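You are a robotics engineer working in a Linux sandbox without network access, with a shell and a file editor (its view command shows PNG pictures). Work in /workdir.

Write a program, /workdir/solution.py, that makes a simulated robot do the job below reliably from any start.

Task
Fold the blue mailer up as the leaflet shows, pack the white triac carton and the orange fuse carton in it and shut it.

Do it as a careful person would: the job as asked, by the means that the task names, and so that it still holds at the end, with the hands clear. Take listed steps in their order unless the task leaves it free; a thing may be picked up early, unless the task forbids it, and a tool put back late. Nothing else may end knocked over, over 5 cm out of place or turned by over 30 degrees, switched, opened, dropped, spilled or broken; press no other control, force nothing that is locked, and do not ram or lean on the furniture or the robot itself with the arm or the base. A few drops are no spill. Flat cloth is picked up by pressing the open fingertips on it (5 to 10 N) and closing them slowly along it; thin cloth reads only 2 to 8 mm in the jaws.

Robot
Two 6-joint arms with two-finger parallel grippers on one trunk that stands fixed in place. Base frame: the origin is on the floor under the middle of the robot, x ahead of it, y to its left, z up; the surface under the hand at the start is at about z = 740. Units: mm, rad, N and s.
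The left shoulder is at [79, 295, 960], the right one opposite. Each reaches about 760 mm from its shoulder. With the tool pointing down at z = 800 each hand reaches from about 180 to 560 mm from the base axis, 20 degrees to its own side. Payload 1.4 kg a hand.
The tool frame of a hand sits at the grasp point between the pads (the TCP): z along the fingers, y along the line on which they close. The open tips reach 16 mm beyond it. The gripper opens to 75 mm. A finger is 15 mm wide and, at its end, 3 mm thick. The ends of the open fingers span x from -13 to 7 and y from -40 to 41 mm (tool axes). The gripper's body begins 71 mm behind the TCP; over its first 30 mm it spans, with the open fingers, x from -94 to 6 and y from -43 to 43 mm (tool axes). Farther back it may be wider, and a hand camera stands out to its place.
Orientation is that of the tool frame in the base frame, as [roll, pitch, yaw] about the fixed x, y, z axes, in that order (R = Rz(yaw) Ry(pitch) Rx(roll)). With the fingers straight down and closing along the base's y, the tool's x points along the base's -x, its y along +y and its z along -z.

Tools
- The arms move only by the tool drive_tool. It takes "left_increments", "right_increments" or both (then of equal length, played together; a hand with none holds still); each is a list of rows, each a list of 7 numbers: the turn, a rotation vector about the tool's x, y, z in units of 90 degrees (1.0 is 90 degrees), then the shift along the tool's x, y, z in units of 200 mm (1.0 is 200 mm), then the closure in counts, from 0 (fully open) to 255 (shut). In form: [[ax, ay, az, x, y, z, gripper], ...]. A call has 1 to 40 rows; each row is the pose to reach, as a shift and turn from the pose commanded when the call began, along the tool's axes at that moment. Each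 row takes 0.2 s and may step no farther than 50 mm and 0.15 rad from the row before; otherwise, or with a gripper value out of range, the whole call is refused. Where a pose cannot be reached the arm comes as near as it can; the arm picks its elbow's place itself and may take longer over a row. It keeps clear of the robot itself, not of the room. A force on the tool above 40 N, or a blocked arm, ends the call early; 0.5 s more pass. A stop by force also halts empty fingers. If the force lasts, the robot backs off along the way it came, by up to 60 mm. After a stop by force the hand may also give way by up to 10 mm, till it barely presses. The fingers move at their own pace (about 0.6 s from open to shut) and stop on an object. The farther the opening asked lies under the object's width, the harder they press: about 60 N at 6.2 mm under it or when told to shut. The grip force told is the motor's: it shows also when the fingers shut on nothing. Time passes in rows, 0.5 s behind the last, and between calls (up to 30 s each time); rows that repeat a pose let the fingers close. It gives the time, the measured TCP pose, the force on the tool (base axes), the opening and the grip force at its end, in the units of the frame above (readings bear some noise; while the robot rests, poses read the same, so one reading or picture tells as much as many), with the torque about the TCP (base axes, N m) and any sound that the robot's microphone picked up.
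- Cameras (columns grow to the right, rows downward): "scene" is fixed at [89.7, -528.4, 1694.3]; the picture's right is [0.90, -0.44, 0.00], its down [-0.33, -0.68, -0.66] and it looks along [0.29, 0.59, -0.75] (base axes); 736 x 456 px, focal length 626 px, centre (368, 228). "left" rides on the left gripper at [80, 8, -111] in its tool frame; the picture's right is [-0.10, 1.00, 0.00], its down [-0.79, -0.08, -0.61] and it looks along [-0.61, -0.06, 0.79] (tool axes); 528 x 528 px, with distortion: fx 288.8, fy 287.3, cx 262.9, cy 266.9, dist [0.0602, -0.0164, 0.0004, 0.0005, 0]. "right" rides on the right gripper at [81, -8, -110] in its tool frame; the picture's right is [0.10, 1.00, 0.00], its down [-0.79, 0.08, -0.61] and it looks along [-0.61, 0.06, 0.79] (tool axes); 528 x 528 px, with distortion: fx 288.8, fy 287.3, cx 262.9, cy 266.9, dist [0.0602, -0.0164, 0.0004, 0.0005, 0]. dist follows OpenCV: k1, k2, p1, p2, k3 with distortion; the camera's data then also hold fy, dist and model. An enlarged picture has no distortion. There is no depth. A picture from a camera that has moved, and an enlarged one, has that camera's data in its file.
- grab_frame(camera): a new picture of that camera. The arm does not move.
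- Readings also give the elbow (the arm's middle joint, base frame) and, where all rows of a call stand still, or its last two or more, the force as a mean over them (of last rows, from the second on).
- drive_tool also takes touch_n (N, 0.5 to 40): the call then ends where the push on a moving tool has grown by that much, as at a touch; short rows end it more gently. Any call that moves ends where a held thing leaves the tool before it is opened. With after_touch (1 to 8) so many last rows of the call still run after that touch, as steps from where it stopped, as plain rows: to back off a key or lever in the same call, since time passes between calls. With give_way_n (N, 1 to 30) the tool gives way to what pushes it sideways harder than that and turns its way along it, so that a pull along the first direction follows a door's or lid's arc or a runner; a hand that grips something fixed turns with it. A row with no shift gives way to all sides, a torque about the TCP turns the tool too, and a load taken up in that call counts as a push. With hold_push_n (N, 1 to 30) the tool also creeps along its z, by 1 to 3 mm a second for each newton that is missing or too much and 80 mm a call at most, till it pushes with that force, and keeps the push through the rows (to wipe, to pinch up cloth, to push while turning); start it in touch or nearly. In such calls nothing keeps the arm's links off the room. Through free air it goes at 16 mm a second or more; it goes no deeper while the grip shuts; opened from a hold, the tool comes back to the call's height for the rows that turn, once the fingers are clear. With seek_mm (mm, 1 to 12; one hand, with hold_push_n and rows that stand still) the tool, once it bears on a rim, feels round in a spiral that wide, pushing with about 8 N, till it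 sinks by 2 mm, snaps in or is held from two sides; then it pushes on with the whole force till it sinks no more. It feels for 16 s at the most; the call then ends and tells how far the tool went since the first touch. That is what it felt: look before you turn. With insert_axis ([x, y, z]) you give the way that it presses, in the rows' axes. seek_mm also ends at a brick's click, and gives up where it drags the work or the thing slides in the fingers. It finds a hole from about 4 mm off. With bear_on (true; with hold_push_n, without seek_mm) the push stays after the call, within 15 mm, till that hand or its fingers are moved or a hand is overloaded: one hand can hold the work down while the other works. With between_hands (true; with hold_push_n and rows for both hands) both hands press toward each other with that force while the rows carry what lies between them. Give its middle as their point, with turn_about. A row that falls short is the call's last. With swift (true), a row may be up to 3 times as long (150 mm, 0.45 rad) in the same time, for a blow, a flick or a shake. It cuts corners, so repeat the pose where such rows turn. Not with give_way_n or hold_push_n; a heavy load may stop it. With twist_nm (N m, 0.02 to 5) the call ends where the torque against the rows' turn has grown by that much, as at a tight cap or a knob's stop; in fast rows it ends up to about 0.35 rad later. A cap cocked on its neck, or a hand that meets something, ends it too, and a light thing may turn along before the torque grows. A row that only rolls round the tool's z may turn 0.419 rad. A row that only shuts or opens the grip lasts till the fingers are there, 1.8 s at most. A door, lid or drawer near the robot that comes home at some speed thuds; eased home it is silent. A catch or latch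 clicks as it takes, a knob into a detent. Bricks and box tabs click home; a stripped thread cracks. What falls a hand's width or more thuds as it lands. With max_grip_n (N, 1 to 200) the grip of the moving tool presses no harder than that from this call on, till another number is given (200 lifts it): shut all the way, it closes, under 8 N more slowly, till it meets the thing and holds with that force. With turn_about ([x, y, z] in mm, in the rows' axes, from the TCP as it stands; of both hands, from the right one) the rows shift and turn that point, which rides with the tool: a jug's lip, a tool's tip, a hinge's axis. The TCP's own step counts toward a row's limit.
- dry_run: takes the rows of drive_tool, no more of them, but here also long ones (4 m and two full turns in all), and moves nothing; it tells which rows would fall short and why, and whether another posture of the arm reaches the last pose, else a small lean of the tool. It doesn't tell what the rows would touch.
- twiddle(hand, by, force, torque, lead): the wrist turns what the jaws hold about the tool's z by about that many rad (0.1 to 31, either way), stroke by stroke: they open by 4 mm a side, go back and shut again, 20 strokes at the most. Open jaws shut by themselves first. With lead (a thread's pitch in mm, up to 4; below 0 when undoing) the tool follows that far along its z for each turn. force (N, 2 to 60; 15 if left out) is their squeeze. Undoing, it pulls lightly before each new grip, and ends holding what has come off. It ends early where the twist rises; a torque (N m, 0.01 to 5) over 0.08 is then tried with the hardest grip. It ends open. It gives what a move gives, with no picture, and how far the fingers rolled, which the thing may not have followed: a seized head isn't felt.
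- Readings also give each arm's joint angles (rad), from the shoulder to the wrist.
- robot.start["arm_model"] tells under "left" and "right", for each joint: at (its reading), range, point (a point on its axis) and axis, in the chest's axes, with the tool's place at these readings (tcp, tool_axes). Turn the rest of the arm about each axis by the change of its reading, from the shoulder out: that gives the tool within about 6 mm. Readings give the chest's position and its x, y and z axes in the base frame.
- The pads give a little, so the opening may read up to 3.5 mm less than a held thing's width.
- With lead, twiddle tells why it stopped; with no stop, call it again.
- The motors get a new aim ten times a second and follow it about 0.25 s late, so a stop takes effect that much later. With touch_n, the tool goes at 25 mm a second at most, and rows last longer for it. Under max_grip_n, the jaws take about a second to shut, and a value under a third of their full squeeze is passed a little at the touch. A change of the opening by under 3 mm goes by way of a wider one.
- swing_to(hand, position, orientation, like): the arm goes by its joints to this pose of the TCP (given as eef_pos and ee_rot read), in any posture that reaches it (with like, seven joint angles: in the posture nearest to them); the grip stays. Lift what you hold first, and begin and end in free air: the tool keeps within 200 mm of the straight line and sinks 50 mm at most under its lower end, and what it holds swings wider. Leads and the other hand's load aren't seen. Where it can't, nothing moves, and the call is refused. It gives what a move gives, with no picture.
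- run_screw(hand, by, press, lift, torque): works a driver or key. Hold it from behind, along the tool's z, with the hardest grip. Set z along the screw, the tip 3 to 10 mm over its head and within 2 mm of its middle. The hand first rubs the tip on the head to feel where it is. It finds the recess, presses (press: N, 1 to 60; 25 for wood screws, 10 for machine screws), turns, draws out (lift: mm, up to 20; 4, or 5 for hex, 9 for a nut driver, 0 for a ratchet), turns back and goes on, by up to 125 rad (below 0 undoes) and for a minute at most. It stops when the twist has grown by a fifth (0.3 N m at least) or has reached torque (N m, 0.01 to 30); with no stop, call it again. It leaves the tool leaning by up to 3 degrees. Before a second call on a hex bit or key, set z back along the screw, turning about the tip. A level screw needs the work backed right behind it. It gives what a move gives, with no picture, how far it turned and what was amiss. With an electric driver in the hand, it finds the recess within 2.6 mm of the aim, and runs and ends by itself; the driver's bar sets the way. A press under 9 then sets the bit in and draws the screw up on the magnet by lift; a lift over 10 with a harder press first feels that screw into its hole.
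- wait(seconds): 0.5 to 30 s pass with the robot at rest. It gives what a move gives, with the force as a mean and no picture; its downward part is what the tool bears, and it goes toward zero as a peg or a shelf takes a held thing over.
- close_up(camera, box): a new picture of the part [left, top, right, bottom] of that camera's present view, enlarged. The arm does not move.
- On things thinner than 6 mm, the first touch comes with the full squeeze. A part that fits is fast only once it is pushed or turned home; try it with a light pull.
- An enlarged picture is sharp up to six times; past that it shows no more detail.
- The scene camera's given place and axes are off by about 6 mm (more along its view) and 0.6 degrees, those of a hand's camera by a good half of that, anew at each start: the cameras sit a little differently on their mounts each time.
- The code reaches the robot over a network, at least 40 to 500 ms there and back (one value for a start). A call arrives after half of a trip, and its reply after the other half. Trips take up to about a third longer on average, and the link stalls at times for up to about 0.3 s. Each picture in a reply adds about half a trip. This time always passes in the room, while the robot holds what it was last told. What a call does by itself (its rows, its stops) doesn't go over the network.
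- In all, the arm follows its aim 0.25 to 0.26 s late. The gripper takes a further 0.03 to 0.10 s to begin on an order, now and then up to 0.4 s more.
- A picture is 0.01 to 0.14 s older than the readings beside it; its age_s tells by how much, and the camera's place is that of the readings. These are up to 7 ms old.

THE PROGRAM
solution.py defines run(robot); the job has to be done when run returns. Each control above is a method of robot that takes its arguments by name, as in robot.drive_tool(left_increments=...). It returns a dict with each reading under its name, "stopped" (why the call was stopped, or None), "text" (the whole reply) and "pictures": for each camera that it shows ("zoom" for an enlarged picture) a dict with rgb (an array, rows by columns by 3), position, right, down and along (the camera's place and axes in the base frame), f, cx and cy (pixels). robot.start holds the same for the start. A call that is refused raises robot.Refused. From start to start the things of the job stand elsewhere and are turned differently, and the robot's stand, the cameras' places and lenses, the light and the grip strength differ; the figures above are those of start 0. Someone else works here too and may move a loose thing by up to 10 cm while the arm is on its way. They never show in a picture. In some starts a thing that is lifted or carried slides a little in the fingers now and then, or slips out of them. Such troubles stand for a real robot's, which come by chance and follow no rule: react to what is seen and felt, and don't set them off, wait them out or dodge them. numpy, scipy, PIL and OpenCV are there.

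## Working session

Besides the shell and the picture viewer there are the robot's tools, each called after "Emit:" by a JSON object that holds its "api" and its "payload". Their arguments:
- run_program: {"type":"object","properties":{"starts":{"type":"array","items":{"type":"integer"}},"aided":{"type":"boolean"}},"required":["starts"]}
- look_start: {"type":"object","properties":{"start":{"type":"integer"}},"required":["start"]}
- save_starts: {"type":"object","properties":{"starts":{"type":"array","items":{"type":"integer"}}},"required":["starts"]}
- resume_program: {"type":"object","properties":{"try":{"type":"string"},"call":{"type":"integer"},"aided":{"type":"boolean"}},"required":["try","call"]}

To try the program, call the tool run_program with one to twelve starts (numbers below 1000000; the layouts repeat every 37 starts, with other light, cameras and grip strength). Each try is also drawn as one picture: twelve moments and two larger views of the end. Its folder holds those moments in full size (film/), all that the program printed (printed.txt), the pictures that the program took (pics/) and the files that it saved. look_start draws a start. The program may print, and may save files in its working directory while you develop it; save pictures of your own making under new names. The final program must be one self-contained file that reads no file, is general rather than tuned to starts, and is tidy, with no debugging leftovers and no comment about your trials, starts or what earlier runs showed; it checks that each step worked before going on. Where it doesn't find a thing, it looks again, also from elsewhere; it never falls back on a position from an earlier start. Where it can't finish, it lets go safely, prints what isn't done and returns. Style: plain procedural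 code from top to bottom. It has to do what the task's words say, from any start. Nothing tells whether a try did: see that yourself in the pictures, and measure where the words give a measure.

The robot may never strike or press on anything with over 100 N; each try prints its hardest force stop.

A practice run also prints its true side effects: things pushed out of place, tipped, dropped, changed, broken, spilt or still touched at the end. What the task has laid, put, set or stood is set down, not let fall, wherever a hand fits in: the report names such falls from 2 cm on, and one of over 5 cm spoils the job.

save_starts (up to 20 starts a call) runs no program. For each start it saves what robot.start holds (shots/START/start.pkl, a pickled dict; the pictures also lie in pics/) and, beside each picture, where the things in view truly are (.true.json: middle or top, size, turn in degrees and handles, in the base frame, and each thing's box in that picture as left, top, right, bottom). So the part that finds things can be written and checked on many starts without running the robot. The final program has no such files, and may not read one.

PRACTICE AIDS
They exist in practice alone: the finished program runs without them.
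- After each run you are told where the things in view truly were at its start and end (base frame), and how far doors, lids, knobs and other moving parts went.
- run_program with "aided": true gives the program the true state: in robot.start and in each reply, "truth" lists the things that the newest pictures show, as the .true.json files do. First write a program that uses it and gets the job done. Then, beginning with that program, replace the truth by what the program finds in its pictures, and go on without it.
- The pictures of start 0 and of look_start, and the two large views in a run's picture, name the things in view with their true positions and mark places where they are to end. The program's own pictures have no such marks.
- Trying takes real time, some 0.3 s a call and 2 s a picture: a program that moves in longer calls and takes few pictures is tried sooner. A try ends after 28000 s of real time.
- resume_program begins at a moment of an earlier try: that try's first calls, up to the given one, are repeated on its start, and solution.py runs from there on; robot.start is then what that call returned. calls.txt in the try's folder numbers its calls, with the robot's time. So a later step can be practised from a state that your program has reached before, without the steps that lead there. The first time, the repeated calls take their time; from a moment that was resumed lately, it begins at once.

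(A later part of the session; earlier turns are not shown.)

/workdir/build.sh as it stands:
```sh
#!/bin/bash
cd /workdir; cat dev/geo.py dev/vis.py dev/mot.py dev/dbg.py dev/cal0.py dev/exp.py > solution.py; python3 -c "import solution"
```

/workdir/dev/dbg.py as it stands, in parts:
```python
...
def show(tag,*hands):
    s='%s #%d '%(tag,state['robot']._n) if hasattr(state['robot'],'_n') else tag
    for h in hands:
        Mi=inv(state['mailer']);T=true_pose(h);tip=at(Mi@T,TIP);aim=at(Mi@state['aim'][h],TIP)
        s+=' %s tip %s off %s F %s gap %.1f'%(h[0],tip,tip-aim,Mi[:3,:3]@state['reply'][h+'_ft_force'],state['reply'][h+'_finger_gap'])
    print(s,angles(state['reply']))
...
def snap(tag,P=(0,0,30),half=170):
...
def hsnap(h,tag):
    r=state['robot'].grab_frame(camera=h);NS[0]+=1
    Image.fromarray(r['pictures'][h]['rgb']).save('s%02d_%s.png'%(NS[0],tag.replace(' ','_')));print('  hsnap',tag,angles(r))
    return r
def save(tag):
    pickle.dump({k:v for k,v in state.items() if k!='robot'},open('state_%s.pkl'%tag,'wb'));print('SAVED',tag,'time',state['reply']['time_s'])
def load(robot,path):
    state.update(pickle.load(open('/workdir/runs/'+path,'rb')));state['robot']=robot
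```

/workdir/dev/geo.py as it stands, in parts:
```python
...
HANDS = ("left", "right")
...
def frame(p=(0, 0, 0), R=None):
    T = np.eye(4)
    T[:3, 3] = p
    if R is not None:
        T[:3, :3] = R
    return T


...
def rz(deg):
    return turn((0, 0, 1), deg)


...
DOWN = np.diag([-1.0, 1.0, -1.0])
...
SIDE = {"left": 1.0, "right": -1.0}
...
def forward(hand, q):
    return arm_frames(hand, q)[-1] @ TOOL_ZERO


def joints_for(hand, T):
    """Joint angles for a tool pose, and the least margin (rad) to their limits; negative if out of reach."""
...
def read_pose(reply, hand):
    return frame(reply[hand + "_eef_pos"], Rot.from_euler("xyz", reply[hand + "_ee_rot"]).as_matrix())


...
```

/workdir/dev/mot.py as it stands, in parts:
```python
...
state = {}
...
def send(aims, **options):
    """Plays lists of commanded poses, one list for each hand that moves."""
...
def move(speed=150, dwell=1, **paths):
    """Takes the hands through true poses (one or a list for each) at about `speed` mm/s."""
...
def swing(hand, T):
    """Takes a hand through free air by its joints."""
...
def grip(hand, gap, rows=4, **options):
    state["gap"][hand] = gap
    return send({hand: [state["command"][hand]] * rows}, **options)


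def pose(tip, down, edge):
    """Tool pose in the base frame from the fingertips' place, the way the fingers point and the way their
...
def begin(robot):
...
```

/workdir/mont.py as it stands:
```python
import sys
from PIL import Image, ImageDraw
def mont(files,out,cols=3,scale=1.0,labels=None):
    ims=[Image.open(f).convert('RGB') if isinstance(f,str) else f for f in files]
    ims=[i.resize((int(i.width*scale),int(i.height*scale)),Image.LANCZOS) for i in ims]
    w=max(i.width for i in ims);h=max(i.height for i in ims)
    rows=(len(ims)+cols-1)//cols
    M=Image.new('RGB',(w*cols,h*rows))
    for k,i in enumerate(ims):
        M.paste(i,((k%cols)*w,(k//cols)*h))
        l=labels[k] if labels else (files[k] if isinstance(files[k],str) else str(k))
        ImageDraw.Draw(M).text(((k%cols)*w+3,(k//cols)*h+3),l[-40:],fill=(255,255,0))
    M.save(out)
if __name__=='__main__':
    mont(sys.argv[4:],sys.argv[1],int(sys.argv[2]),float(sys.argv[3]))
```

Emit:
{"api": "run_program", "payload": {"starts": [8], "aided": true}}

```text
start 8: the program ran to its end; ended at 104 s after 56 calls; force stops 0; side effects: order box is still touched; picture: runs/006_start8/film.png
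truly, at the start (base frame, mm): blue mailer middle [296.0, 40.0, 741.0], turned -97.0 degrees; white triac carton middle [394.0, -252.0, 749.0], turned -95.0 degrees; blue mailer inside top [300.0, 40.0, 743.0], turned -97.0 degrees; orange fuse carton middle [291.0, -244.0, 749.0], turned 77.0 degrees; blue mailer right inner wall middle [273.0, -150.0, 741.0], turned to 0.0 degrees (shut 90.0, open 0.0); blue mailer right wall top middle [277.0, -117.0, 741.0], turned to 0.0 degrees (shut 90.0, open 0.0); blue mailer right outer wall middle [281.0, -83.0, 741.0], turned to -0.0 degrees (shut 90.0, open 0.0); blue mailer right back ear middle [367.0, -84.0, 741.0], turned to 0.0 degrees (shut 90.0, open 0.0); scorched processor middle [285.0, -325.0, 757.0], turned -90.0 degrees; blue mailer right front ear middle [197.0, -63.0, 741.0], turned to -0.0 degrees (shut 90.0, open 0.0); chip stand middle [285.0, -325.0, 747.0], turned -90.0 degrees; blue mailer left inner wall middle [320.0, 230.0, 741.0], turned to 0.0 degrees (shut 90.0, open 0.0); blue mailer right lid wing middle [455.0, -85.0, 741.0], turned to 0.0 degrees (shut 90.0, open 0.0); red thumb nut middle [453.0, -370.0, 790.0], turned -90.0 degrees; blue mailer left wall top middle [316.0, 197.0, 741.0], turned to 0.0 degrees (shut 90.0, open 0.0); blue mailer back wall middle [383.0, 29.0, 741.0], turned to -0.0 degrees (shut 90.0, open 0.0)
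truly, at the end (base frame, mm): blue mailer middle [296.0, 40.0, 741.0], turned -97.0 degrees; white triac carton middle [394.0, -252.0, 749.0], turned -95.0 degrees; blue mailer inside top [300.0, 40.0, 743.0], turned -97.0 degrees; orange fuse carton middle [291.0, -244.0, 749.0], turned 77.0 degrees; blue mailer left outer wall middle [312.0, 163.0, 741.0], turned to 0.0 degrees (shut 90.0, open 0.0); blue mailer back wall middle [383.0, 29.0, 741.0], turned to 0.0 degrees (shut 90.0, open 0.0); blue mailer front wall middle [210.0, 51.0, 741.0], turned to 0.0 degrees (shut 90.0, open 0.0); blue mailer left back ear middle [396.0, 143.0, 741.0], turned to 0.0 degrees (shut 90.0, open 0.0); blue mailer left wall top middle [316.0, 197.0, 742.0], turned to -0.0 degrees (shut 90.0, open 0.0); blue mailer left front ear middle [226.0, 165.0, 741.0], turned to 0.0 degrees (shut 90.0, open 0.0); blue mailer left inner wall middle [320.0, 230.0, 742.0], turned to -0.0 degrees (shut 90.0, open 0.0); blue mailer right outer wall middle [281.0, -83.0, 741.0], turned to 0.0 degrees (shut 90.0, open 0.0); blue mailer lid middle [468.0, 19.0, 742.0], turned to -0.0 degrees (shut 90.0, open 0.0); blue mailer left lid wing middle [481.0, 122.0, 742.0], turned to 0.0 degrees (shut 90.0, open 0.0); blue mailer right back ear middle [367.0, -85.0, 742.0], turned to 0.0 degrees (shut 90.0, open 0.0); blue mailer right front ear middle [197.0, -63.0, 742.0], turned to 0.0 degrees (shut 90.0, open 0.0)
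truly, parts that move: blue mailer right inner wall turns from 90 (shut) to 0 (open) degrees: 0 at the start, 0 to 0 on the way, 0 at the end; blue mailer right wall top turns from 90 (shut) to 0 (open) degrees: 0 at the start, 0 to 0 on the way, 0 at the end; blue mailer right outer wall turns from 90 (shut) to 0 (open) degrees: -0 at the start, -0 to -0 on the way, 0 at the end; blue mailer right back ear turns from 90 (shut) to 0 (open) degrees: 0 at the start, 0 to 0 on the way, 0 at the end; blue mailer right front ear turns from 90 (shut) to 0 (open) degrees: -0 at the start, -0 to -0 on the way, 0 at the end; blue mailer left inner wall turns from 90 (shut) to 0 (open) degrees: 0 at the start, 0 to 0 on the way, -0 at the end; blue mailer right lid wing turns from 90 (shut) to 0 (open) degrees: 0 at the start, 0 to 0 on the way, 0 at the end; blue mailer left wall top turns from 90 (shut) to 0 (open) degrees: 0 at the start, 0 to 0 on the way, -0 at the end
.4  1.2 -1.1] gap 74.9 
cal #20  l tip [110.5   9.  101.1] off [-1.2 -1.1 -2.2] F [ 1.3  2.2 -0.1] gap 74.9 
left [ 1.   1.5 -2.7] 0.9642857142857143 [2.  2.2 3.  2.4 0.8 6.  2.1 1.7 1.2]
cal #24  r tip [ 12.9 -16.1 131.7] off [-0.9 -0.3  0.7] F [ 5.9 -4.8 -1.4] gap 74.9 
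cal #26  r tip [119.2  73.6 128.5] off [ 1.5 -0.4 -0.4] F [-1.4  1.8 -0.4] gap 74.9 
cal #28  r tip [  1.1 -50.1  67.2] off [ 0.2 -1.  -1.7] F [ 3.3 -0.9  0.1] gap 74.9 
cal #30  r tip [122.3 111.6  70.3] off [ 0.1 -1.   0.1] F [ 3.1 -6.2  0. ] gap 74.9 
cal #32  r tip [-43.3 -48.6 117.9] off [ 0.6  0.4 -2.4] F [-3.4  2.7 -1.1] gap 74.9 
cal #34  r tip [ 79.1 -29.4  80.1] off [ 1.5 -1.4 -1. ] F [-0.7 -1.   1.7] gap 74.9 
cal #36  r tip [-60.4  91.9  72.5] off [ 1.6 -0.1  0.3] F [ 5.7 -3.2  0.3] gap 74.9 
cal #38  r tip [-16.1  84.3  66.3] off [ 0.7 -1.1 -0.1] F [-2.2  1.5  0.5] gap 74.9 
cal #40  r tip [127.2  93.9  76.2] off [-0.1 -1.2 -0.2] F [-5.   6.1 -1.9] gap 74.9 
right [ 1.6 -2.4  0.2] 0.954954954954955 [2.  2.2 3.1 2.4 0.8 6.  2.1 1.7 1.2 1.3 1.7 1.  1.6 1.3 2.4 1.3 2.2 1.4]
{'left': array([-0.7,  1. , -0.7,  0.1, -1.5,  0.4,  0.7,  0.1,  0.5, -0.9,  0.8,  1.1,  1.5, -2.8, -0.3,  0.2, -0.3]), 'right': array([ 0.7, -1. , -0.9, -0.4, -1.1, -0.5,  0.3,  0.2,  0.1,  2.6,  3.5,  1.7, -2.4,  0.3, -0.1,  0.1,  0.2])} [293.8  40.4 -96.9]
SAVED cal time 81.8
['shots', 'solution.py', 'dev', 'mont.py', 'build.sh'] /workdir/runs/006_start8
above #45  l tip [-41.4   6.6  22.1] off [-1.4 -3.4 -2.9] F [0.  0.5 2.7] gap 0.0 
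z15 #46  l tip [-41.1   6.5  12.9] off [-1.1 -3.5 -2.1] F [-0.6  1.4  3.4] gap 0.0 
z10 #47  l tip [-41.7   5.9   8.1] off [-1.7 -4.1 -1.9] F [-0.3 -0.1  2.1] gap 0.0 
z7 #48  l tip [-41.9   6.1   5.6] off [-1.9 -3.9 -1.4] F [-0.8  0.6  2.6] gap 0.0 
z5 #49  l tip [-41.8   6.1   5.4] off [-1.8 -3.9  0.4] F [-1.6  0.2  3.5] gap 0.0 
z3 #50  l tip [-42.    6.1   5.1] off [-2.  -3.9  2.1] F [-0.9 -1.1  8. ] gap 0.0 
z1 #51  l tip [-41.7   6.2   5. ] off [-1.7 -3.8  4. ] F [-1.9 -0.7  8.8] gap 0.0 
z-1 #52  l tip [-41.6   6.1   4.8] off [-1.6 -3.9  5.8] F [-2.  -2.2 10.5] gap 0.0 
z-3 #53  l tip [-41.8   6.2   4.6] off [-1.8 -3.8  7.6] F [-2.5 -4.  12.2] gap 0.0 
z-6 #54  l tip [-41.6   6.1   4.3] off [-1.6 -3.9 10.3] F [-4.  -3.7 15.7] gap 0.0 
z-9 #55  l tip [-41.4   5.9   4.1] off [-1.4 -4.1 13.1] F [-4.1 -4.5 18.8] gap 0.0 
z-12 #56  l tip [-41.8   6.2   3.8] off [-1.8 -3.8 15.8] F [-4.3 -6.  22.6] gap 0.0 
  snap hold  ([296.0, 40.0, 741.0], -97.0, 0)
SAVED hold time 102.9
```

```bash
cd /workdir; cat runs/006*/printed.txt | head -32; tail -2 runs/006*/calls.txt
```

```text
cal #4  l tip [ 13.1 100.6  70. ] off [ 0.2 -1.   0.7] F [ -2.1 -10.2   0.3] gap 74.9 
cal #6  l tip [131.4 -25.7  97. ] off [ 1.9 -2.  -1.1] F [-2.2 -0.1 -0.2] gap 74.9 
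cal #8  l tip [-73.7  65.9  78.7] off [-1.2 -1.1 -0.3] F [2.5 2.9 1.2] gap 74.9 
cal #10  l tip [-104.2   29.6  122.6] off [-0.9 -1.8  0.1] F [ 1.3  1.  -0.4] gap 74.9 
cal #12  l tip [-148.6   29.8   89.7] off [-0.2  0.5  2.2] F [ 2.3 -5.   0.8] gap 74.9 
cal #14  l tip [82.1 -9.9 64.4] off [ 0.6 -0.9  0.2] F [-3.3 -6.2  1.3] gap 74.9 
cal #16  l tip [ 3.1 67.2 75.6] off [ 0.1  2.  -2.3] F [-4.  -5.8 -2.1] gap 74.9 
cal #18  l tip [102.6 -37.2 101.8] off [-1.5 -1.4 -3.6] F [ 1.4  1.2 -1.1] gap 74.9 
cal #20  l tip [110.5   9.  101.1] off [-1.2 -1.1 -2.2] F [ 1.3  2.2 -0.1] gap 74.9 
left [ 1.   1.5 -2.7] 0.9642857142857143 [2.  2.2 3.  2.4 0.8 6.  2.1 1.7 1.2]
cal #24  r tip [ 12.9 -16.1 131.7] off [-0.9 -0.3  0.7] F [ 5.9 -4.8 -1.4] gap 74.9 
cal #26  r tip [119.2  73.6 128.5] off [ 1.5 -0.4 -0.4] F [-1.4  1.8 -0.4] gap 74.9 
cal #28  r tip [  1.1 -50.1  67.2] off [ 0.2 -1.  -1.7] F [ 3.3 -0.9  0.1] gap 74.9 
cal #30  r tip [122.3 111.6  70.3] off [ 0.1 -1.   0.1] F [ 3.1 -6.2  0. ] gap 74.9 
cal #32  r tip [-43.3 -48.6 117.9] off [ 0.6  0.4 -2.4] F [-3.4  2.7 -1.1] gap 74.9 
cal #34  r tip [ 79.1 -29.4  80.1] off [ 1.5 -1.4 -1. ] F [-0.7 -1.   1.7] gap 74.9 
cal #36  r tip [-60.4  91.9  72.5] off [ 1.6 -0.1  0.3] F [ 5.7 -3.2  0.3] gap 74.9 
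cal #38  r tip [-16.1  84.3  66.3] off [ 0.7 -1.1 -0.1] F [-2.2  1.5  0.5] gap 74.9 
cal #40  r tip [127.2  93.9  76.2] off [-0.1 -1.2 -0.2] F [-5.   6.1 -1.9] gap 74.9 
right [ 1.6 -2.4  0.2] 0.954954954954955 [2.  2.2 3.1 2.4 0.8 6.  2.1 1.7 1.2 1.3 1.7 1.  1.6 1.3 2.4 1.3 2.2 1.4]
{'left': array([-0.7,  1. , -0.7,  0.1, -1.5,  0.4,  0.7,  0.1,  0.5, -0.9,  0.8,  1.1,  1.5, -2.8, -0.3,  0.2, -0.3]), 'right': array([ 0.7, -1. , -0.9, -0.4, -1.1, -0.5,  0.3,  0.2,  0.1,  2.6,  3.5,  1.7, -2.4,  0.3, -0.1,  0.1,  0.2])} [293.8  40.4 -96.9]
SAVED cal time 81.8
['shots', 'solution.py', 'dev', 'mont.py', 'build.sh'] /workdir/runs/006_start8
above #45  l tip [-41.4   6.6  22.1] off [-1.4 -3.4 -2.9] F [0.  0.5 2.7] gap 0.0 
z15 #46  l tip [-41.1   6.5  12.9] off [-1.1 -3.5 -2.1] F [-0.6  1.4  3.4] gap 0.0 
z10 #47  l tip [-41.7   5.9   8.1] off [-1.7 -4.1 -1.9] F [-0.3 -0.1  2.1] gap 0.0 
z7 #48  l tip [-41.9   6.1   5.6] off [-1.9 -3.9 -1.4] F [-0.8  0.6  2.6] gap 0.0 
z5 #49  l tip [-41.8   6.1   5.4] off [-1.8 -3.9  0.4] F [-1.6  0.2  3.5] gap 0.0 
z3 #50  l tip [-42.    6.1   5.1] off [-2.  -3.9  2.1] F [-0.9 -1.1  8. ] gap 0.0 
z1 #51  l tip [-41.7   6.2   5. ] off [-1.7 -3.8  4. ] F [-1.9 -0.7  8.8] gap 0.0 
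z-1 #52  l tip [-41.6   6.1   4.8] off [-1.6 -3.9  5.8] F [-2.  -2.2 10.5] gap 0.0 
z-3 #53  l tip [-41.8   6.2   4.6] off [-1.8 -3.8  7.6] F [-2.5 -4.  12.2] gap 0.0 
55 102.9 s drive_tool
56 103.2 s close_up
```

```bash
cd /workdir; cat > dev/exp.py <<'EOF'
def run(robot):
    begin(robot); L=[]
    for base in ([300,200,850],[480,200,820]):
        P={h:frame(np.array(base)*[1,SIDE[h],1],rz(-20*SIDE[h])@DOWN) for h in HANDS}
        for h in HANDS: swing(h,P[h])
        q0={h:joints_for(h,state['command'][h])[0] for h in HANDS}
        sg=np.array([1,1,-1,1,1,1])
        cur=0
        def to(x,n,dw,tag):
            nonlocal cur
            xs=list(np.linspace(cur,x,n+1)[1:])+[x]*dw;cur=x
            send({h:[forward(h,q0[h]+np.radians(a)*sg) for a in xs] for h in HANDS})
            L.append((tag,x,state['reply']['time_s'],[np.degrees(joints_for(h,read_pose(state['reply'],h))[0]-q0[h])*sg for h in HANDS],[state['reply'][h+'_ft_force'] for h in HANDS]))
        for x in list(np.arange(0,3,.25))+list(np.arange(3,-3,-.25))+list(np.arange(-3,0.1,.25)): to(x,1,0,'slow')
        for n in (1,2,4,8,16):
            for x in (2,-2):
                to(x,n,0,'n%d'%n); to(x,1,0,'again')
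        for k in range(4):
            r=robot.wait(seconds=5);L.append(('wait',cur,r['time_s'],[np.degrees(joints_for(h,read_pose(r,h))[0]-q0[h])*sg for h in HANDS],0))
    pickle.dump(L,open('log.pkl','wb'))
EOF
./build.sh
```

```text
(no output)
```

Emit:
{"api": "run_program", "payload": {"starts": [8]}}

```text
start 8: the program crashed; ended at 59 s after 54 calls; force stops 0; side effects: none; picture: runs/007_start8/film.png
truly, at the start (base frame, mm): blue mailer middle [296.0, 40.0, 741.0], turned -97.0 degrees; white triac carton middle [394.0, -252.0, 749.0], turned -95.0 degrees; blue mailer inside top [300.0, 40.0, 743.0], turned -97.0 degrees; orange fuse carton middle [291.0, -244.0, 749.0], turned 77.0 degrees; blue mailer right inner wall middle [273.0, -150.0, 741.0], turned to 0.0 degrees (shut 90.0, open 0.0); blue mailer right wall top middle [277.0, -117.0, 741.0], turned to 0.0 degrees (shut 90.0, open 0.0); blue mailer right outer wall middle [281.0, -83.0, 741.0], turned to -0.0 degrees (shut 90.0, open 0.0); blue mailer right back ear middle [367.0, -84.0, 741.0], turned to 0.0 degrees (shut 90.0, open 0.0); scorched processor middle [285.0, -325.0, 757.0], turned -90.0 degrees; blue mailer right front ear middle [197.0, -63.0, 741.0], turned to -0.0 degrees (shut 90.0, open 0.0); chip stand middle [285.0, -325.0, 747.0], turned -90.0 degrees; blue mailer left inner wall middle [320.0, 230.0, 741.0], turned to 0.0 degrees (shut 90.0, open 0.0); blue mailer right lid wing middle [455.0, -85.0, 741.0], turned to 0.0 degrees (shut 90.0, open 0.0); red thumb nut middle [453.0, -370.0, 790.0], turned -90.0 degrees; blue mailer left wall top middle [316.0, 197.0, 741.0], turned to 0.0 degrees (shut 90.0, open 0.0); blue mailer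 back wall middle [383.0, 29.0, 741.0], turned to -0.0 degrees (shut 90.0, open 0.0)
truly, at the end (base frame, mm): blue mailer middle [296.0, 40.0, 741.0], turned -97.0 degrees; white triac carton middle [394.0, -252.0, 749.0], turned -95.0 degrees; blue mailer inside top [300.0, 40.0, 743.0], turned -97.0 degrees; orange fuse carton middle [291.0, -244.0, 749.0], turned 77.0 degrees; blue mailer left wall top middle [316.0, 197.0, 741.0], turned to 0.0 degrees (shut 90.0, open 0.0); blue mailer left inner wall middle [320.0, 230.0, 741.0], turned to 0.0 degrees (shut 90.0, open 0.0); blue mailer right inner wall middle [273.0, -150.0, 741.0], turned to 0.0 degrees (shut 90.0, open 0.0); blue mailer left outer wall middle [312.0, 163.0, 741.0], turned to -0.0 degrees (shut 90.0, open 0.0); blue mailer right wall top middle [277.0, -117.0, 741.0], turned to 0.0 degrees (shut 90.0, open 0.0); blue mailer left front ear middle [226.0, 165.0, 741.0], turned to -0.0 degrees (shut 90.0, open 0.0); blue mailer right outer wall middle [281.0, -83.0, 741.0], turned to -0.0 degrees (shut 90.0, open 0.0); blue mailer left back ear middle [396.0, 144.0, 741.0], turned to 0.0 degrees (shut 90.0, open 0.0); scorched processor middle [285.0, -325.0, 757.0], turned -90.0 degrees; blue mailer right back ear middle [367.0, -84.0, 741.0], turned to 0.0 degrees (shut 90.0, open 0.0); chip stand middle [285.0, -325.0, 747.0], turned -90.0 degrees; blue mailer right front ear middle [197.0, -63.0, 741.0], turned to -0.0 degrees (shut 90.0, open 0.0)
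truly, parts that move: blue mailer right inner wall turns from 90 (shut) to 0 (open) degrees: 0 at the start, 0 to 0 on the way, 0 at the end; blue mailer right wall top turns from 90 (shut) to 0 (open) degrees: 0 at the start, 0 to 0 on the way, 0 at the end; blue mailer right outer wall turns from 90 (shut) to 0 (open) degrees: -0 at the start, -0 to -0 on the way, -0 at the end; blue mailer right back ear turns from 90 (shut) to 0 (open) degrees: 0 at the start, 0 to 0 on the way, 0 at the end; blue mailer right front ear turns from 90 (shut) to 0 (open) degrees: -0 at the start, -0 to -0 on the way, -0 at the end; blue mailer left inner wall turns from 90 (shut) to 0 (open) degrees: 0 at the start, 0 to 0 on the way, 0 at the end; blue mailer right lid wing turns from 90 (shut) to 0 (open) degrees: 0 at the start, 0 to 0 on the way, 0 at the end; blue mailer left wall top turns from 90 (shut) to 0 (open) degrees: 0 at the start, 0 to 0 on the way, 0 at the end
Traceback (most recent call last):
  File "solution.py", line 576, in run
    to(x,n,0,'n%d'%n); to(x,1,0,'again')
    ~~^^^^^^^^^^^^^^^
  File "solution.py", line 571, in to
    send({h:[forward(h,q0[h]+np.radians(a)*sg) for a in xs] for h in HANDS})
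    ~~~~^^^^^^^^^^^^^^^^^^^^^^^^^^^^^^^^^^^^^^^^^^^^^^^^^^^^^^^^^^^^^^^^^^^^
  File "solution.py", line 385, in send
    reply = state["reply"] = state["robot"].drive_tool(**call, **options)
                             ~~~~~~~~~~~~~~~~~~~~~~~~~^^^^^^^^^^^^^^^^^^^
Refused: row 1 steps farther than a row can; nothing moved
```

```bash
cd /workdir; python3 - <<'EOF'
import pickle,numpy as np,glob
np.set_printoptions(precision=2,suppress=True,linewidth=180,formatter={'float':lambda x:'%5.2f'%x})
L=pickle.load(open(glob.glob('runs/007*/log.pkl')[0],'rb'))
for i,(tag,x,t,q,F) in enumerate(L):
    if (i<73 and (tag!='slow' or i%2==0)) or (i>=73 and (i%4==0)): print(tag,x,t,x-q[0],x-q[1])
EOF
```

```text
Traceback (most recent call last):
  File "<stdin>", line 3, in <module>
IndexError: list index out of range
```

```bash
cd /workdir; sed -i 's/for n in (1,2,4,8,16)/for n in (2,3,4,8,16)/' dev/exp.py; ./build.sh
```

```text
(no output)
```

Emit:
{"api": "run_program", "payload": {"starts": [8], "aided": true}}

```text
start 8: the program ran to its end; ended at 227 s after 150 calls; force stops 0; side effects: none; picture: runs/008_start8/film.png
truly, at the start (base frame, mm): blue mailer middle [296.0, 40.0, 741.0], turned -97.0 degrees; white triac carton middle [394.0, -252.0, 749.0], turned -95.0 degrees; blue mailer inside top [300.0, 40.0, 743.0], turned -97.0 degrees; orange fuse carton middle [291.0, -244.0, 749.0], turned 77.0 degrees; blue mailer right inner wall middle [273.0, -150.0, 741.0], turned to 0.0 degrees (shut 90.0, open 0.0); blue mailer right wall top middle [277.0, -117.0, 741.0], turned to 0.0 degrees (shut 90.0, open 0.0); blue mailer right outer wall middle [281.0, -83.0, 741.0], turned to -0.0 degrees (shut 90.0, open 0.0); blue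 mailer right back ear middle [367.0, -84.0, 741.0], turned to 0.0 degrees (shut 90.0, open 0.0); scorched processor middle [285.0, -325.0, 757.0], turned -90.0 degrees; blue mailer right front ear middle [197.0, -63.0, 741.0], turned to -0.0 degrees (shut 90.0, open 0.0); chip stand middle [285.0, -325.0, 747.0], turned -90.0 degrees; blue mailer left inner wall middle [320.0, 230.0, 741.0], turned to 0.0 degrees (shut 90.0, open 0.0); blue mailer right lid wing middle [455.0, -85.0, 741.0], turned to 0.0 degrees (shut 90.0, open 0.0); red thumb nut middle [453.0, -370.0, 790.0], turned -90.0 degrees; blue mailer left wall top middle [316.0, 197.0, 741.0], turned to 0.0 degrees (shut 90.0, open 0.0); blue mailer back wall middle [383.0, 29.0, 741.0], turned to -0.0 degrees (shut 90.0, open 0.0)
truly, at the end (base frame, mm): blue mailer middle [296.0, 40.0, 741.0], turned -97.0 degrees; white triac carton middle [394.0, -252.0, 749.0], turned -95.0 degrees; blue mailer inside top [300.0, 40.0, 743.0], turned -97.0 degrees; orange fuse carton middle [291.0, -244.0, 749.0], turned 77.0 degrees; blue mailer left lid wing middle [481.0, 122.0, 741.0], turned to 0.0 degrees (shut 90.0, open 0.0); blue mailer left back ear middle [396.0, 144.0, 741.0], turned to 0.0 degrees (shut 90.0, open 0.0); blue mailer right lid wing middle [455.0, -85.0, 741.0], turned to 0.0 degrees (shut 90.0, open 0.0); red thumb nut middle [453.0, -370.0, 790.0], turned -90.0 degrees; blue mailer left wall top middle [316.0, 197.0, 741.0], turned to 0.0 degrees (shut 90.0, open 0.0); blue mailer left inner wall middle [320.0, 230.0, 741.0], turned to 0.0 degrees (shut 90.0, open 0.0); blue mailer left outer wall middle [312.0, 163.0, 741.0], turned to -0.0 degrees (shut 90.0, open 0.0); blue mailer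 lid middle [468.0, 19.0, 741.0], turned to -0.0 degrees (shut 90.0, open 0.0); blue mailer right back ear middle [367.0, -84.0, 741.0], turned to 0.0 degrees (shut 90.0, open 0.0); blue mailer back wall middle [383.0, 29.0, 741.0], turned to -0.0 degrees (shut 90.0, open 0.0); blue mailer tuck flap middle [549.0, 9.0, 741.0], turned to -0.0 degrees (shut 90.0, open 0.0); mainboard middle [445.0, -420.0, 760.0], turned -90.0 degrees
truly, parts that move: blue mailer right inner wall turns from 90 (shut) to 0 (open) degrees: 0 at the start, 0 to 0 on the way, 0 at the end; blue mailer right wall top turns from 90 (shut) to 0 (open) degrees: 0 at the start, 0 to 0 on the way, 0 at the end; blue mailer right outer wall turns from 90 (shut) to 0 (open) degrees: -0 at the start, -0 to -0 on the way, -0 at the end; blue mailer right back ear turns from 90 (shut) to 0 (open) degrees: 0 at the start, 0 to 0 on the way, 0 at the end; blue mailer right front ear turns from 90 (shut) to 0 (open) degrees: -0 at the start, -0 to -0 on the way, -0 at the end; blue mailer left inner wall turns from 90 (shut) to 0 (open) degrees: 0 at the start, 0 to 0 on the way, 0 at the end; blue mailer right lid wing turns from 90 (shut) to 0 (open) degrees: 0 at the start, 0 to 0 on the way, 0 at the end; blue mailer left wall top turns from 90 (shut) to 0 (open) degrees: 0 at the start, 0 to 0 on the way, 0 at the end
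```

```bash
cd /workdir; python3 - <<'EOF'
import pickle,numpy as np,glob
np.set_printoptions(precision=2,suppress=True,linewidth=180,formatter={'float':lambda x:'%5.2f'%x})
L=pickle.load(open(glob.glob('runs/008*/log.pkl')[0],'rb'))
for i,(tag,x,t,q,F) in enumerate(L):
    if (i<73 and (tag!='slow' or i%3==0)) or (i>=73 and (i%6==0)): print(tag,x,t,x-q[0],x-q[1])
EOF
```

```text
slow 0.0 3.8 [-0.41 -0.82 -0.66 -0.36  0.33  0.26] [-0.25  0.36 -0.91 -0.42 -0.05  0.45]
slow 0.75 7.2 [ 0.10 -0.11  0.17  0.14  0.40  0.51] [ 0.16  0.75  0.12  0.28  0.33  0.22]
slow 1.5 10.4 [ 0.05  0.61  0.63  0.43  0.66  0.68] [ 0.35  0.36  0.51  0.21  0.48  0.27]
slow 2.25 13.7 [-0.01  0.59  0.46  0.11  0.58  0.53] [ 0.23  0.54  0.84  0.71  0.33  0.46]
slow 3.0 17.1 [-0.00  0.58  0.43  0.30  0.65  0.53] [ 0.22  0.42  0.58  0.47  0.31  0.49]
slow 2.25 20.4 [-0.37 -0.10 -0.25 -0.34 -0.05 -0.14] [-0.23 -0.40 -0.29 -0.26 -0.27 -0.16]
slow 1.5 23.6 [-0.20 -0.82 -0.68 -0.58 -0.61 -0.38] [-0.13 -0.44 -0.30 -0.27 -0.42 -0.34]
slow 0.75 27.0 [-0.44 -1.02 -0.70 -0.55 -0.34 -0.38] [-0.31 -0.80 -0.51 -0.50 -0.27 -0.40]
slow 0.0 30.1 [-0.39 -0.80 -0.58 -0.55 -0.35 -0.21] [-0.36 -0.93 -0.88 -0.82 -0.22 -0.35]
slow -0.75 33.6 [-0.34 -0.92 -0.77 -0.79 -0.43 -0.32] [-0.23 -0.75 -0.79 -0.64 -0.49 -0.43]
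slow -1.5 36.7 [-0.32 -0.87 -0.56 -0.55 -0.23 -0.42] [-0.19 -0.60 -0.38 -0.31 -0.43 -0.43]
slow -2.25 39.9 [-0.32 -0.75 -0.80 -0.66 -0.24 -0.43] [-0.30 -0.61 -0.51 -0.39 -0.26 -0.62]
slow -3.0 43.2 [-0.17 -0.73 -0.63 -0.58 -0.52 -0.64] [-0.18 -0.61 -0.44 -0.41 -0.30 -0.40]
slow -2.25 46.5 [ 0.30  0.01  0.12  0.06  0.12  0.21] [ 0.14  0.01  0.23  0.23  0.32  0.15]
slow -1.5 49.7 [ 0.18  0.56  0.45  0.20  0.57  0.40] [ 0.19  0.49  0.66  0.47  0.50  0.50]
slow -0.75 52.9 [ 0.24  0.30  0.17  0.09  0.51  0.47] [ 0.29  0.64  0.61  0.42  0.39  0.30]
slow 0.0 56.1 [ 0.19  0.25  0.29  0.26  0.48  0.52] [ 0.18  0.62  0.65  0.35  0.40  0.42]
n2 2 57.4 [ 0.25  0.76  0.90  0.60  0.64  0.34] [ 0.21  0.49  0.53  0.37  0.36  0.39]
again 2 58.5 [ 0.25  0.72  0.84  0.59  0.64  0.34] [ 0.13  0.39  0.35  0.17  0.19  0.35]
n2 -2 59.7 [-0.36 -0.89 -0.59 -0.26 -0.51 -0.57] [-0.52 -0.94 -0.80 -0.62 -0.11 -0.35]
again -2 60.8 [-0.37 -0.87 -0.55 -0.26 -0.51 -0.56] [-0.41 -0.94 -0.75 -0.56 -0.22 -0.35]
n3 2 62.3 [ 0.46  0.39  0.69  0.64  0.42  0.13] [ 0.37  0.57  0.64  0.27  0.31  0.11]
again 2 63.4 [ 0.36  0.39  0.67  0.61  0.42  0.12] [ 0.35  0.65  0.57  0.23  0.32  0.07]
n3 -2 64.8 [-0.34 -0.54 -0.32 -0.35 -0.51 -0.37] [-0.19 -0.58 -0.26 -0.13 -0.37 -0.40]
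again -2 65.9 [-0.33 -0.52 -0.29 -0.35 -0.51 -0.38] [-0.19 -0.57 -0.23 -0.11 -0.37 -0.40]
n4 2 67.8 [ 0.35  0.36  0.27  0.12  0.25  0.47] [ 0.51  0.53  0.70  0.44  0.20  0.20]
again 2 68.9 [ 0.33  0.35  0.23  0.09  0.25  0.38] [ 0.45  0.52  0.66  0.41  0.20  0.14]
n4 -2 70.6 [-0.17 -0.52 -0.24 -0.30 -0.62 -0.54] [-0.38 -0.75 -0.33 -0.16 -0.21 -0.21]
again -2 71.7 [-0.16 -0.59 -0.31 -0.41 -0.62 -0.55] [-0.38 -0.85 -0.40 -0.25 -0.21 -0.21]
n8 2 74.2 [ 0.41  0.55  0.36  0.14  0.42  0.30] [ 0.50  0.53  0.68  0.48  0.25  0.21]
again 2 75.3 [ 0.34  0.54  0.34  0.15  0.53  0.37] [ 0.49  0.50  0.65  0.47  0.25  0.22]
n8 -2 77.7 [-0.34 -0.65 -0.50 -0.60 -0.39 -0.42] [-0.34 -0.75 -0.59 -0.41 -0.32 -0.48]
again -2 78.8 [-0.33 -0.63 -0.47 -0.59 -0.39 -0.43] [-0.32 -0.76 -0.55 -0.36 -0.32 -0.27]
n16 2 82.9 [ 0.02  0.59  0.51  0.28  0.64  0.46] [ 0.37  0.67  0.61  0.27  0.42  0.33]
again 2 84.0 [ 0.06  0.65  0.57  0.38  0.57  0.53] [ 0.37  0.61  0.56  0.27  0.42  0.34]
n16 -2 88.1 [-0.11 -0.76 -0.59 -0.58 -0.62 -0.71] [-0.36 -0.61 -0.34 -0.42 -0.22 -0.46]
again -2 89.2 [-0.11 -0.76 -0.59 -0.58 -0.62 -0.71] [-0.34 -0.61 -0.33 -0.41 -0.22 -0.48]
wait -2 95.1 [-0.06 -0.77 -0.59 -0.63 -0.62 -0.65] [-0.30 -0.56 -0.25 -0.37 -0.22 -0.52]
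wait -2 101.0 [-0.09 -0.69 -0.50 -0.55 -0.51 -0.62] [-0.23 -0.57 -0.20 -0.32 -0.22 -0.48]
wait -2 106.8 [-0.04 -0.60 -0.44 -0.58 -0.51 -0.67] [-0.20 -0.53 -0.16 -0.31 -0.22 -0.50]
wait -2 112.8 [-0.02 -0.59 -0.42 -0.58 -0.51 -0.58] [-0.17 -0.50 -0.12 -0.30 -0.22 -0.53]
slow 1.25 122.7 [ 0.18  1.05  0.97  0.77  0.51  0.34] [ 0.23  0.44  0.16 -0.11  0.46  0.35]
slow 2.75 129.4 [ 0.18  0.76  0.51  0.11  0.69  0.53] [ 0.37  0.66  0.36  0.29  0.35  0.46]
slow 1.75 136.1 [-0.23 -0.44  0.16 -0.19 -0.45 -0.26] [-0.31 -0.35 -0.28 -0.03 -0.18 -0.41]
slow 0.25 142.4 [-0.33 -0.94 -0.37 -0.34 -0.16 -0.18] [-0.14 -0.99 -0.25 -0.03 -0.49 -0.53]
slow -1.25 149.0 [-0.13 -0.81 -0.20 -0.11 -0.50 -0.51] [-0.36 -0.98 -0.25 -0.32 -0.34 -0.22]
slow -2.75 155.6 [-0.24 -0.86 -0.20 -0.29 -0.47 -0.47] [-0.18 -1.11 -0.39 -0.26 -0.33 -0.42]
slow -1.75 162.2 [ 0.35  0.12  0.03 -0.00  0.30  0.36] [ 0.30  0.37  1.08  0.71  0.21  0.41]
slow -0.25 168.9 [ 0.19  0.91  0.86  0.51  0.65  0.48] [ 0.18  0.72  0.35  0.13  0.32  0.32]
n3 2 176.3 [ 0.39  0.68  0.31  0.39  0.40  0.43] [ 0.31  0.41  0.05 -0.10  0.33  0.28]
n4 -2 184.5 [-0.42 -1.34 -1.03 -0.73 -0.25 -0.06] [-0.33 -1.00 -0.52 -0.34 -0.18 -0.26]
n16 2 196.8 [ 0.33  1.32  1.25  0.84  0.52  0.49] [ 0.28  1.12  0.89  0.60  0.26  0.25]
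wait -2 220.7 [-0.17 -1.01 -0.44 -0.62 -0.39 -0.24] [-0.07 -0.71  0.13 -0.02 -0.64 -0.35]
```

```bash
cd /workdir; sed -i 's/STICTION = .*/STICTION = np.radians([0.28, 0.68, 0.52, 0.4, 0.41, 0.4])/' dev/mot.py
cat > dev/exp.py <<'EOF'
def run(robot):
    load(robot,'006_start8/state_hold.pkl')
    move(speed=30,left=pose((-40,10,-5),(0.35,0.1,-1),(-1,0,0)));show('hold','left')
    grip('right',0)
    d=(-.5,0,-.866);e=(0,-1,0)
    move(right=[pose((228,0,100),d,e),pose((228,0,15),d,e)]);show('above','right')
    for z in (6,2,-1,-3):
        move(speed=30,right=pose((228,0,z),d,e));show('z%d'%z,'right')
    snap('down',(200,0,10),50)
    for x in (224,221,218,215,212):
        move(speed=20,right=pose((x,0,-2),d,e));show('x%d'%x,'right')
    snap('pushed',(200,0,10),50)
    for a in (2,5,10,20,30):
        move(speed=30,right=pose((93.3+120*np.cos(np.radians(a)),0,120*np.sin(np.radians(a))),d,e));show('a%d'%a,'right')
        snap('a%d'%a,(170,0,20),80)
    save('lift')
EOF
./build.sh
cat > last.sh <<'EOF'
#!/bin/bash
# montage of the newest run's snaps
cd /workdir; d=${3:-$(ls -dt runs/*/ | head -1)}; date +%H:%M; echo $d; python3 mont.py /tmp/m1.png ${1:-4} ${2:-0.6} $d/s[0-9]*.png
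EOF
chmod +x last.sh
```

```text
(no output)
```

Emit:
{"api": "resume_program", "payload": {"try": "006_start8", "call": 56, "aided": true}}

```text
start 8: the program ran to its end; ended at 134 s after 24 calls; force stops 0; side effects: order box is still touched; picture: runs/009_start8/film.png
truly, at the start (base frame, mm): blue mailer middle [296.0, 40.0, 741.0], turned -97.0 degrees; white triac carton middle [394.0, -252.0, 749.0], turned -95.0 degrees; blue mailer inside top [300.0, 40.0, 743.0], turned -97.0 degrees; orange fuse carton middle [291.0, -244.0, 749.0], turned 77.0 degrees; blue mailer right inner wall middle [273.0, -150.0, 741.0], turned to 0.0 degrees (shut 90.0, open 0.0); blue mailer right wall top middle [277.0, -117.0, 741.0], turned to 0.0 degrees (shut 90.0, open 0.0); blue mailer right outer wall middle [281.0, -83.0, 741.0], turned to -0.0 degrees (shut 90.0, open 0.0); blue mailer right back ear middle [367.0, -84.0, 741.0], turned to 0.0 degrees (shut 90.0, open 0.0); scorched processor middle [285.0, -325.0, 757.0], turned -90.0 degrees; blue mailer right front ear middle [197.0, -63.0, 741.0], turned to -0.0 degrees (shut 90.0, open 0.0); chip stand middle [285.0, -325.0, 747.0], turned -90.0 degrees; blue mailer left inner wall middle [320.0, 230.0, 741.0], turned to 0.0 degrees (shut 90.0, open 0.0); blue mailer right lid wing middle [455.0, -85.0, 741.0], turned to 0.0 degrees (shut 90.0, open 0.0); red thumb nut middle [453.0, -370.0, 790.0], turned -90.0 degrees; blue mailer left wall top middle [316.0, 197.0, 741.0], turned to 0.0 degrees (shut 90.0, open 0.0); blue mailer back wall middle [383.0, 29.0, 741.0], turned to -0.0 degrees (shut 90.0, open 0.0)
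truly, at the end (base frame, mm): blue mailer middle [297.0, 39.0, 741.0], turned -97.0 degrees; white triac carton middle [394.0, -252.0, 749.0], turned -95.0 degrees; blue mailer inside top [301.0, 39.0, 743.0], turned -97.0 degrees; orange fuse carton middle [291.0, -244.0, 749.0], turned 77.0 degrees; blue mailer right inner wall middle [274.0, -151.0, 742.0], turned to -0.0 degrees (shut 90.0, open 0.0); blue mailer left outer wall middle [313.0, 162.0, 742.0], turned to 0.0 degrees (shut 90.0, open 0.0); blue mailer right wall top middle [278.0, -118.0, 742.0], turned to -0.0 degrees (shut 90.0, open 0.0); blue mailer back wall middle [384.0, 28.0, 741.0], turned to 0.0 degrees (shut 90.0, open 0.0); blue mailer front wall middle [211.0, 50.0, 742.0], turned to 0.0 degrees (shut 90.0, open 0.0); blue mailer right outer wall middle [282.0, -84.0, 741.0], turned to 0.0 degrees (shut 90.0, open 0.0); blue mailer left back ear middle [397.0, 142.0, 742.0], turned to 0.0 degrees (shut 90.0, open 0.0); blue mailer left wall top middle [317.0, 196.0, 742.0], turned to -0.0 degrees (shut 90.0, open 0.0); blue mailer left front ear middle [227.0, 164.0, 742.0], turned to 0.0 degrees (shut 90.0, open 0.0); blue mailer right front ear middle [198.0, -64.0, 742.0], turned to -0.0 degrees (shut 90.0, open 0.0); blue mailer right back ear middle [368.0, -86.0, 742.0], turned to 0.0 degrees (shut 90.0, open 0.0); blue mailer left inner wall middle [321.0, 229.0, 742.0], turned to -0.0 degrees (shut 90.0, open 0.0)
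truly, parts that move: blue mailer right inner wall turns from 90 (shut) to 0 (open) degrees: 0 at the start, 0 to 0 on the way, -0 at the end; blue mailer right wall top turns from 90 (shut) to 0 (open) degrees: 0 at the start, 0 to 0 on the way, -0 at the end; blue mailer right outer wall turns from 90 (shut) to 0 (open) degrees: -0 at the start, -0 to -0 on the way, 0 at the end; blue mailer right back ear turns from 90 (shut) to 0 (open) degrees: 0 at the start, 0 to 0 on the way, 0 at the end; blue mailer right front ear turns from 90 (shut) to 0 (open) degrees: -0 at the start, -0 to -0 on the way, -0 at the end; blue mailer left inner wall turns from 90 (shut) to 0 (open) degrees: 0 at the start, 0 to 0 on the way, -0 at the end; blue mailer right lid wing turns from 90 (shut) to 0 (open) degrees: 0 at the start, 0 to 0 on the way, 0 at the end; blue mailer left wall top turns from 90 (shut) to 0 (open) degrees: 0 at the start, 0 to 0 on the way, -0 at the end
off [0. 0. 0.] F [0.4 0.8 1.9] gap 0.0 
   NOTE None ["right hand out of reach, approached as far as the arm can: row 1 (row 1: the arm would meet the robot's body; short by 9.0 mm and 0.017 rad)"]
z-3 #8  r tip [229.   -0.4  10.1] off [0. 0. 0.] F [1.1 0.2 2.4] gap 0.0 
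  snap down  ([297.0, 40.0, 741.0], -97.0, 0)
   NOTE None ["right hand out of reach, approached as far as the arm can: row 1 (row 1: the arm would meet the robot's body; short by 9.0 mm and 0.017 rad)"]
x224 #10  r tip [228.8  -0.5  10.2] off [0. 0. 0.] F [1.1 0.4 1.8] gap 0.0 
   NOTE None ["right hand out of reach, approached as far as the arm can: row 1 (row 1: the arm would meet the robot's body; short by 8.0 mm and 0.017 rad)"]
x221 #11  r tip [228.8  -0.6  10.2] off [0. 0. 0.] F [0.5 1.2 1.3] gap 0.0 
   NOTE None ["right hand out of reach, approached as far as the arm can: row 1 (row 1: the arm would meet the robot's body; short by 8.0 mm and 0.017 rad)"]
x218 #12  r tip [228.6  -0.8  10.3] off [0. 0. 0.] F [0.3 0.6 2.1] gap 0.0 
   NOTE None ["right hand out of reach, approached as far as the arm can: row 1 (row 1: the arm would meet the robot's body; short by 8.0 mm and 0.017 rad)"]
x215 #13  r tip [229.   -1.1  10.3] off [0. 0. 0.] F [1.3 1.1 1. ] gap 0.0 
   NOTE None ["right hand out of reach, approached as far as the arm can: row 1 (row 1: the arm would meet the robot's body; short by 8.0 mm and 0.017 rad)"]
x212 #14  r tip [229.   -1.1  10.3] off [0. 0. 0.] F [ 1.2 -0.3  2.2] gap 0.0 
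  snap pushed  ([297.0, 39.0, 741.0], -97.0, 0)
   NOTE None ["right hand out of reach, approached as far as the arm can: row 1 (row 1: the arm would meet the robot's body; short by 8.0 mm and 0.017 rad)"]
a2 #16  r tip [229.   -1.2  10.3] off [0. 0. 0.] F [0.5 0.2 1.6] gap 0.0 
  snap a2  ([297.0, 39.0, 741.0], -97.0, 0)
   NOTE None ["right hand out of reach, approached as far as the arm can: row 1 (row 1: the arm would meet the robot's body; short by 7.0 mm and 0.017 rad)"]
a5 #18  r tip [228.9  -1.4  10.3] off [0. 0. 0.] F [1.7 1.1 1.2] gap 0.0 
  snap a5  ([297.0, 39.0, 741.0], -97.0, 0)
a10 #20  r tip [208.8  -1.9  19.6] off [-2.7 -1.9 -1.2] F [ 1.4  0.1 -1.6] gap 0.0 
  snap a10  ([297.0, 39.0, 741.0], -97.0, 0)
a20 #22  r tip [204.7  -2.4  40. ] off [-1.3 -2.4 -1.1] F [ 1.4 -0.  -2.3] gap 0.0 
  snap a20  ([297.0, 39.0, 741.0], -97.0, 0)
a30 #24  r tip [195.7  -2.7  59.6] off [-1.5 -2.7 -0.4] F [ 2.9  0.1 -3.1] gap 0.0 
  snap a30  ([297.0, 39.0, 741.0], -97.0, 0)
SAVED lift time 133.0
```

```bash
cd /workdir; ./last.sh
```

```text
16:28
runs/009_start8/
```

View /tmp/m1.png

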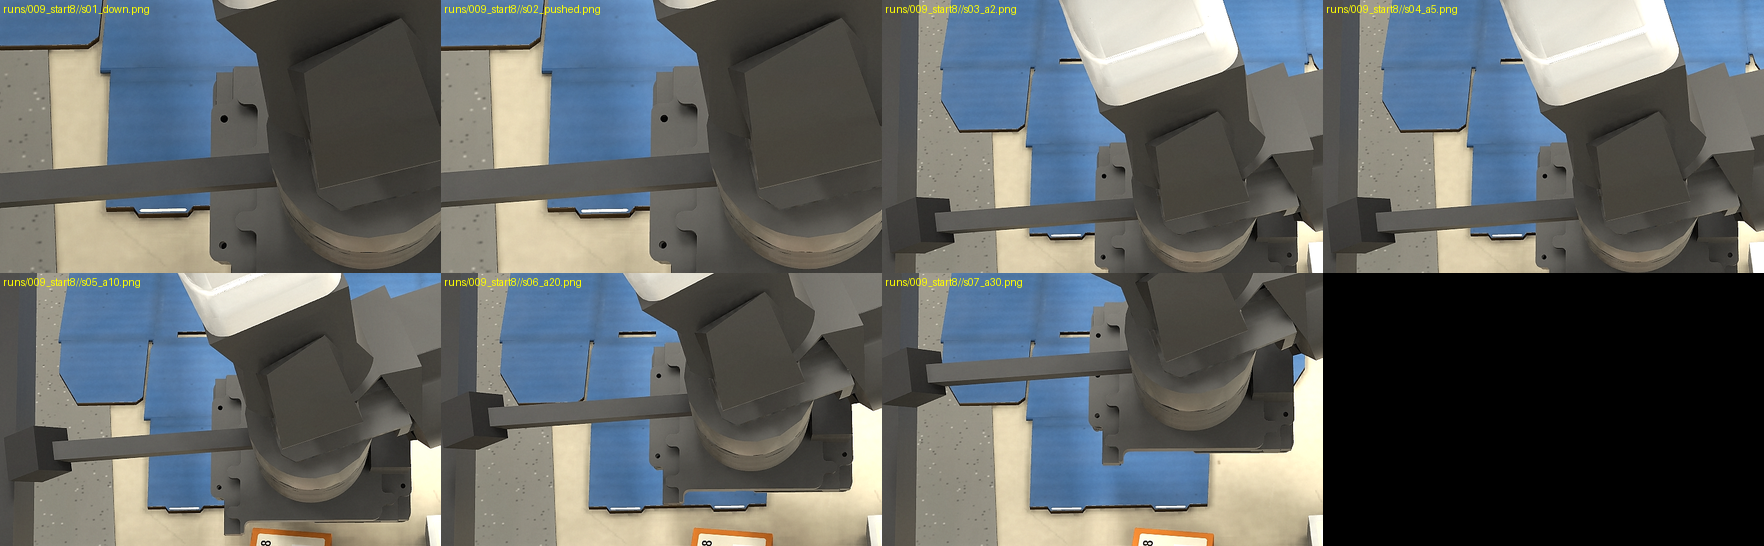

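```bash
cd /workdir; cat > dev/exp.py <<'EOF'
def run(robot):
    load(robot,'006_start8/state_hold.pkl')
    move(speed=30,left=pose((-40,10,-5),(0.35,0.1,-1),(-1,0,0)));show('hold','left')
    grip('right',0)
    d=(-.5,-.2,-.866);e=(0,-1,0);y=8
    move(right=[pose((228,y,100),d,e),pose((228,y,15),d,e)]);show('above','right')
    for z in (6,2,-1,-3):
        move(speed=30,right=pose((228,y,z),d,e));show('z%d'%z,'right')
    hsnap('right','down')
    for x in (224,221,218,215,212):
        move(speed=20,right=pose((x,y,-2),d,e));show('x%d'%x,'right')
    hsnap('right','pushed')
    for a in (2,5,10,20,30):
        move(speed=30,right=pose((93.3+120*np.cos(np.radians(a)),y,120*np.sin(np.radians(a))),d,e));show('a%d'%a,'right')
        hsnap('right','a%d'%a)
    save('lift')
EOF
./build.sh
```

```text
(no output)
```

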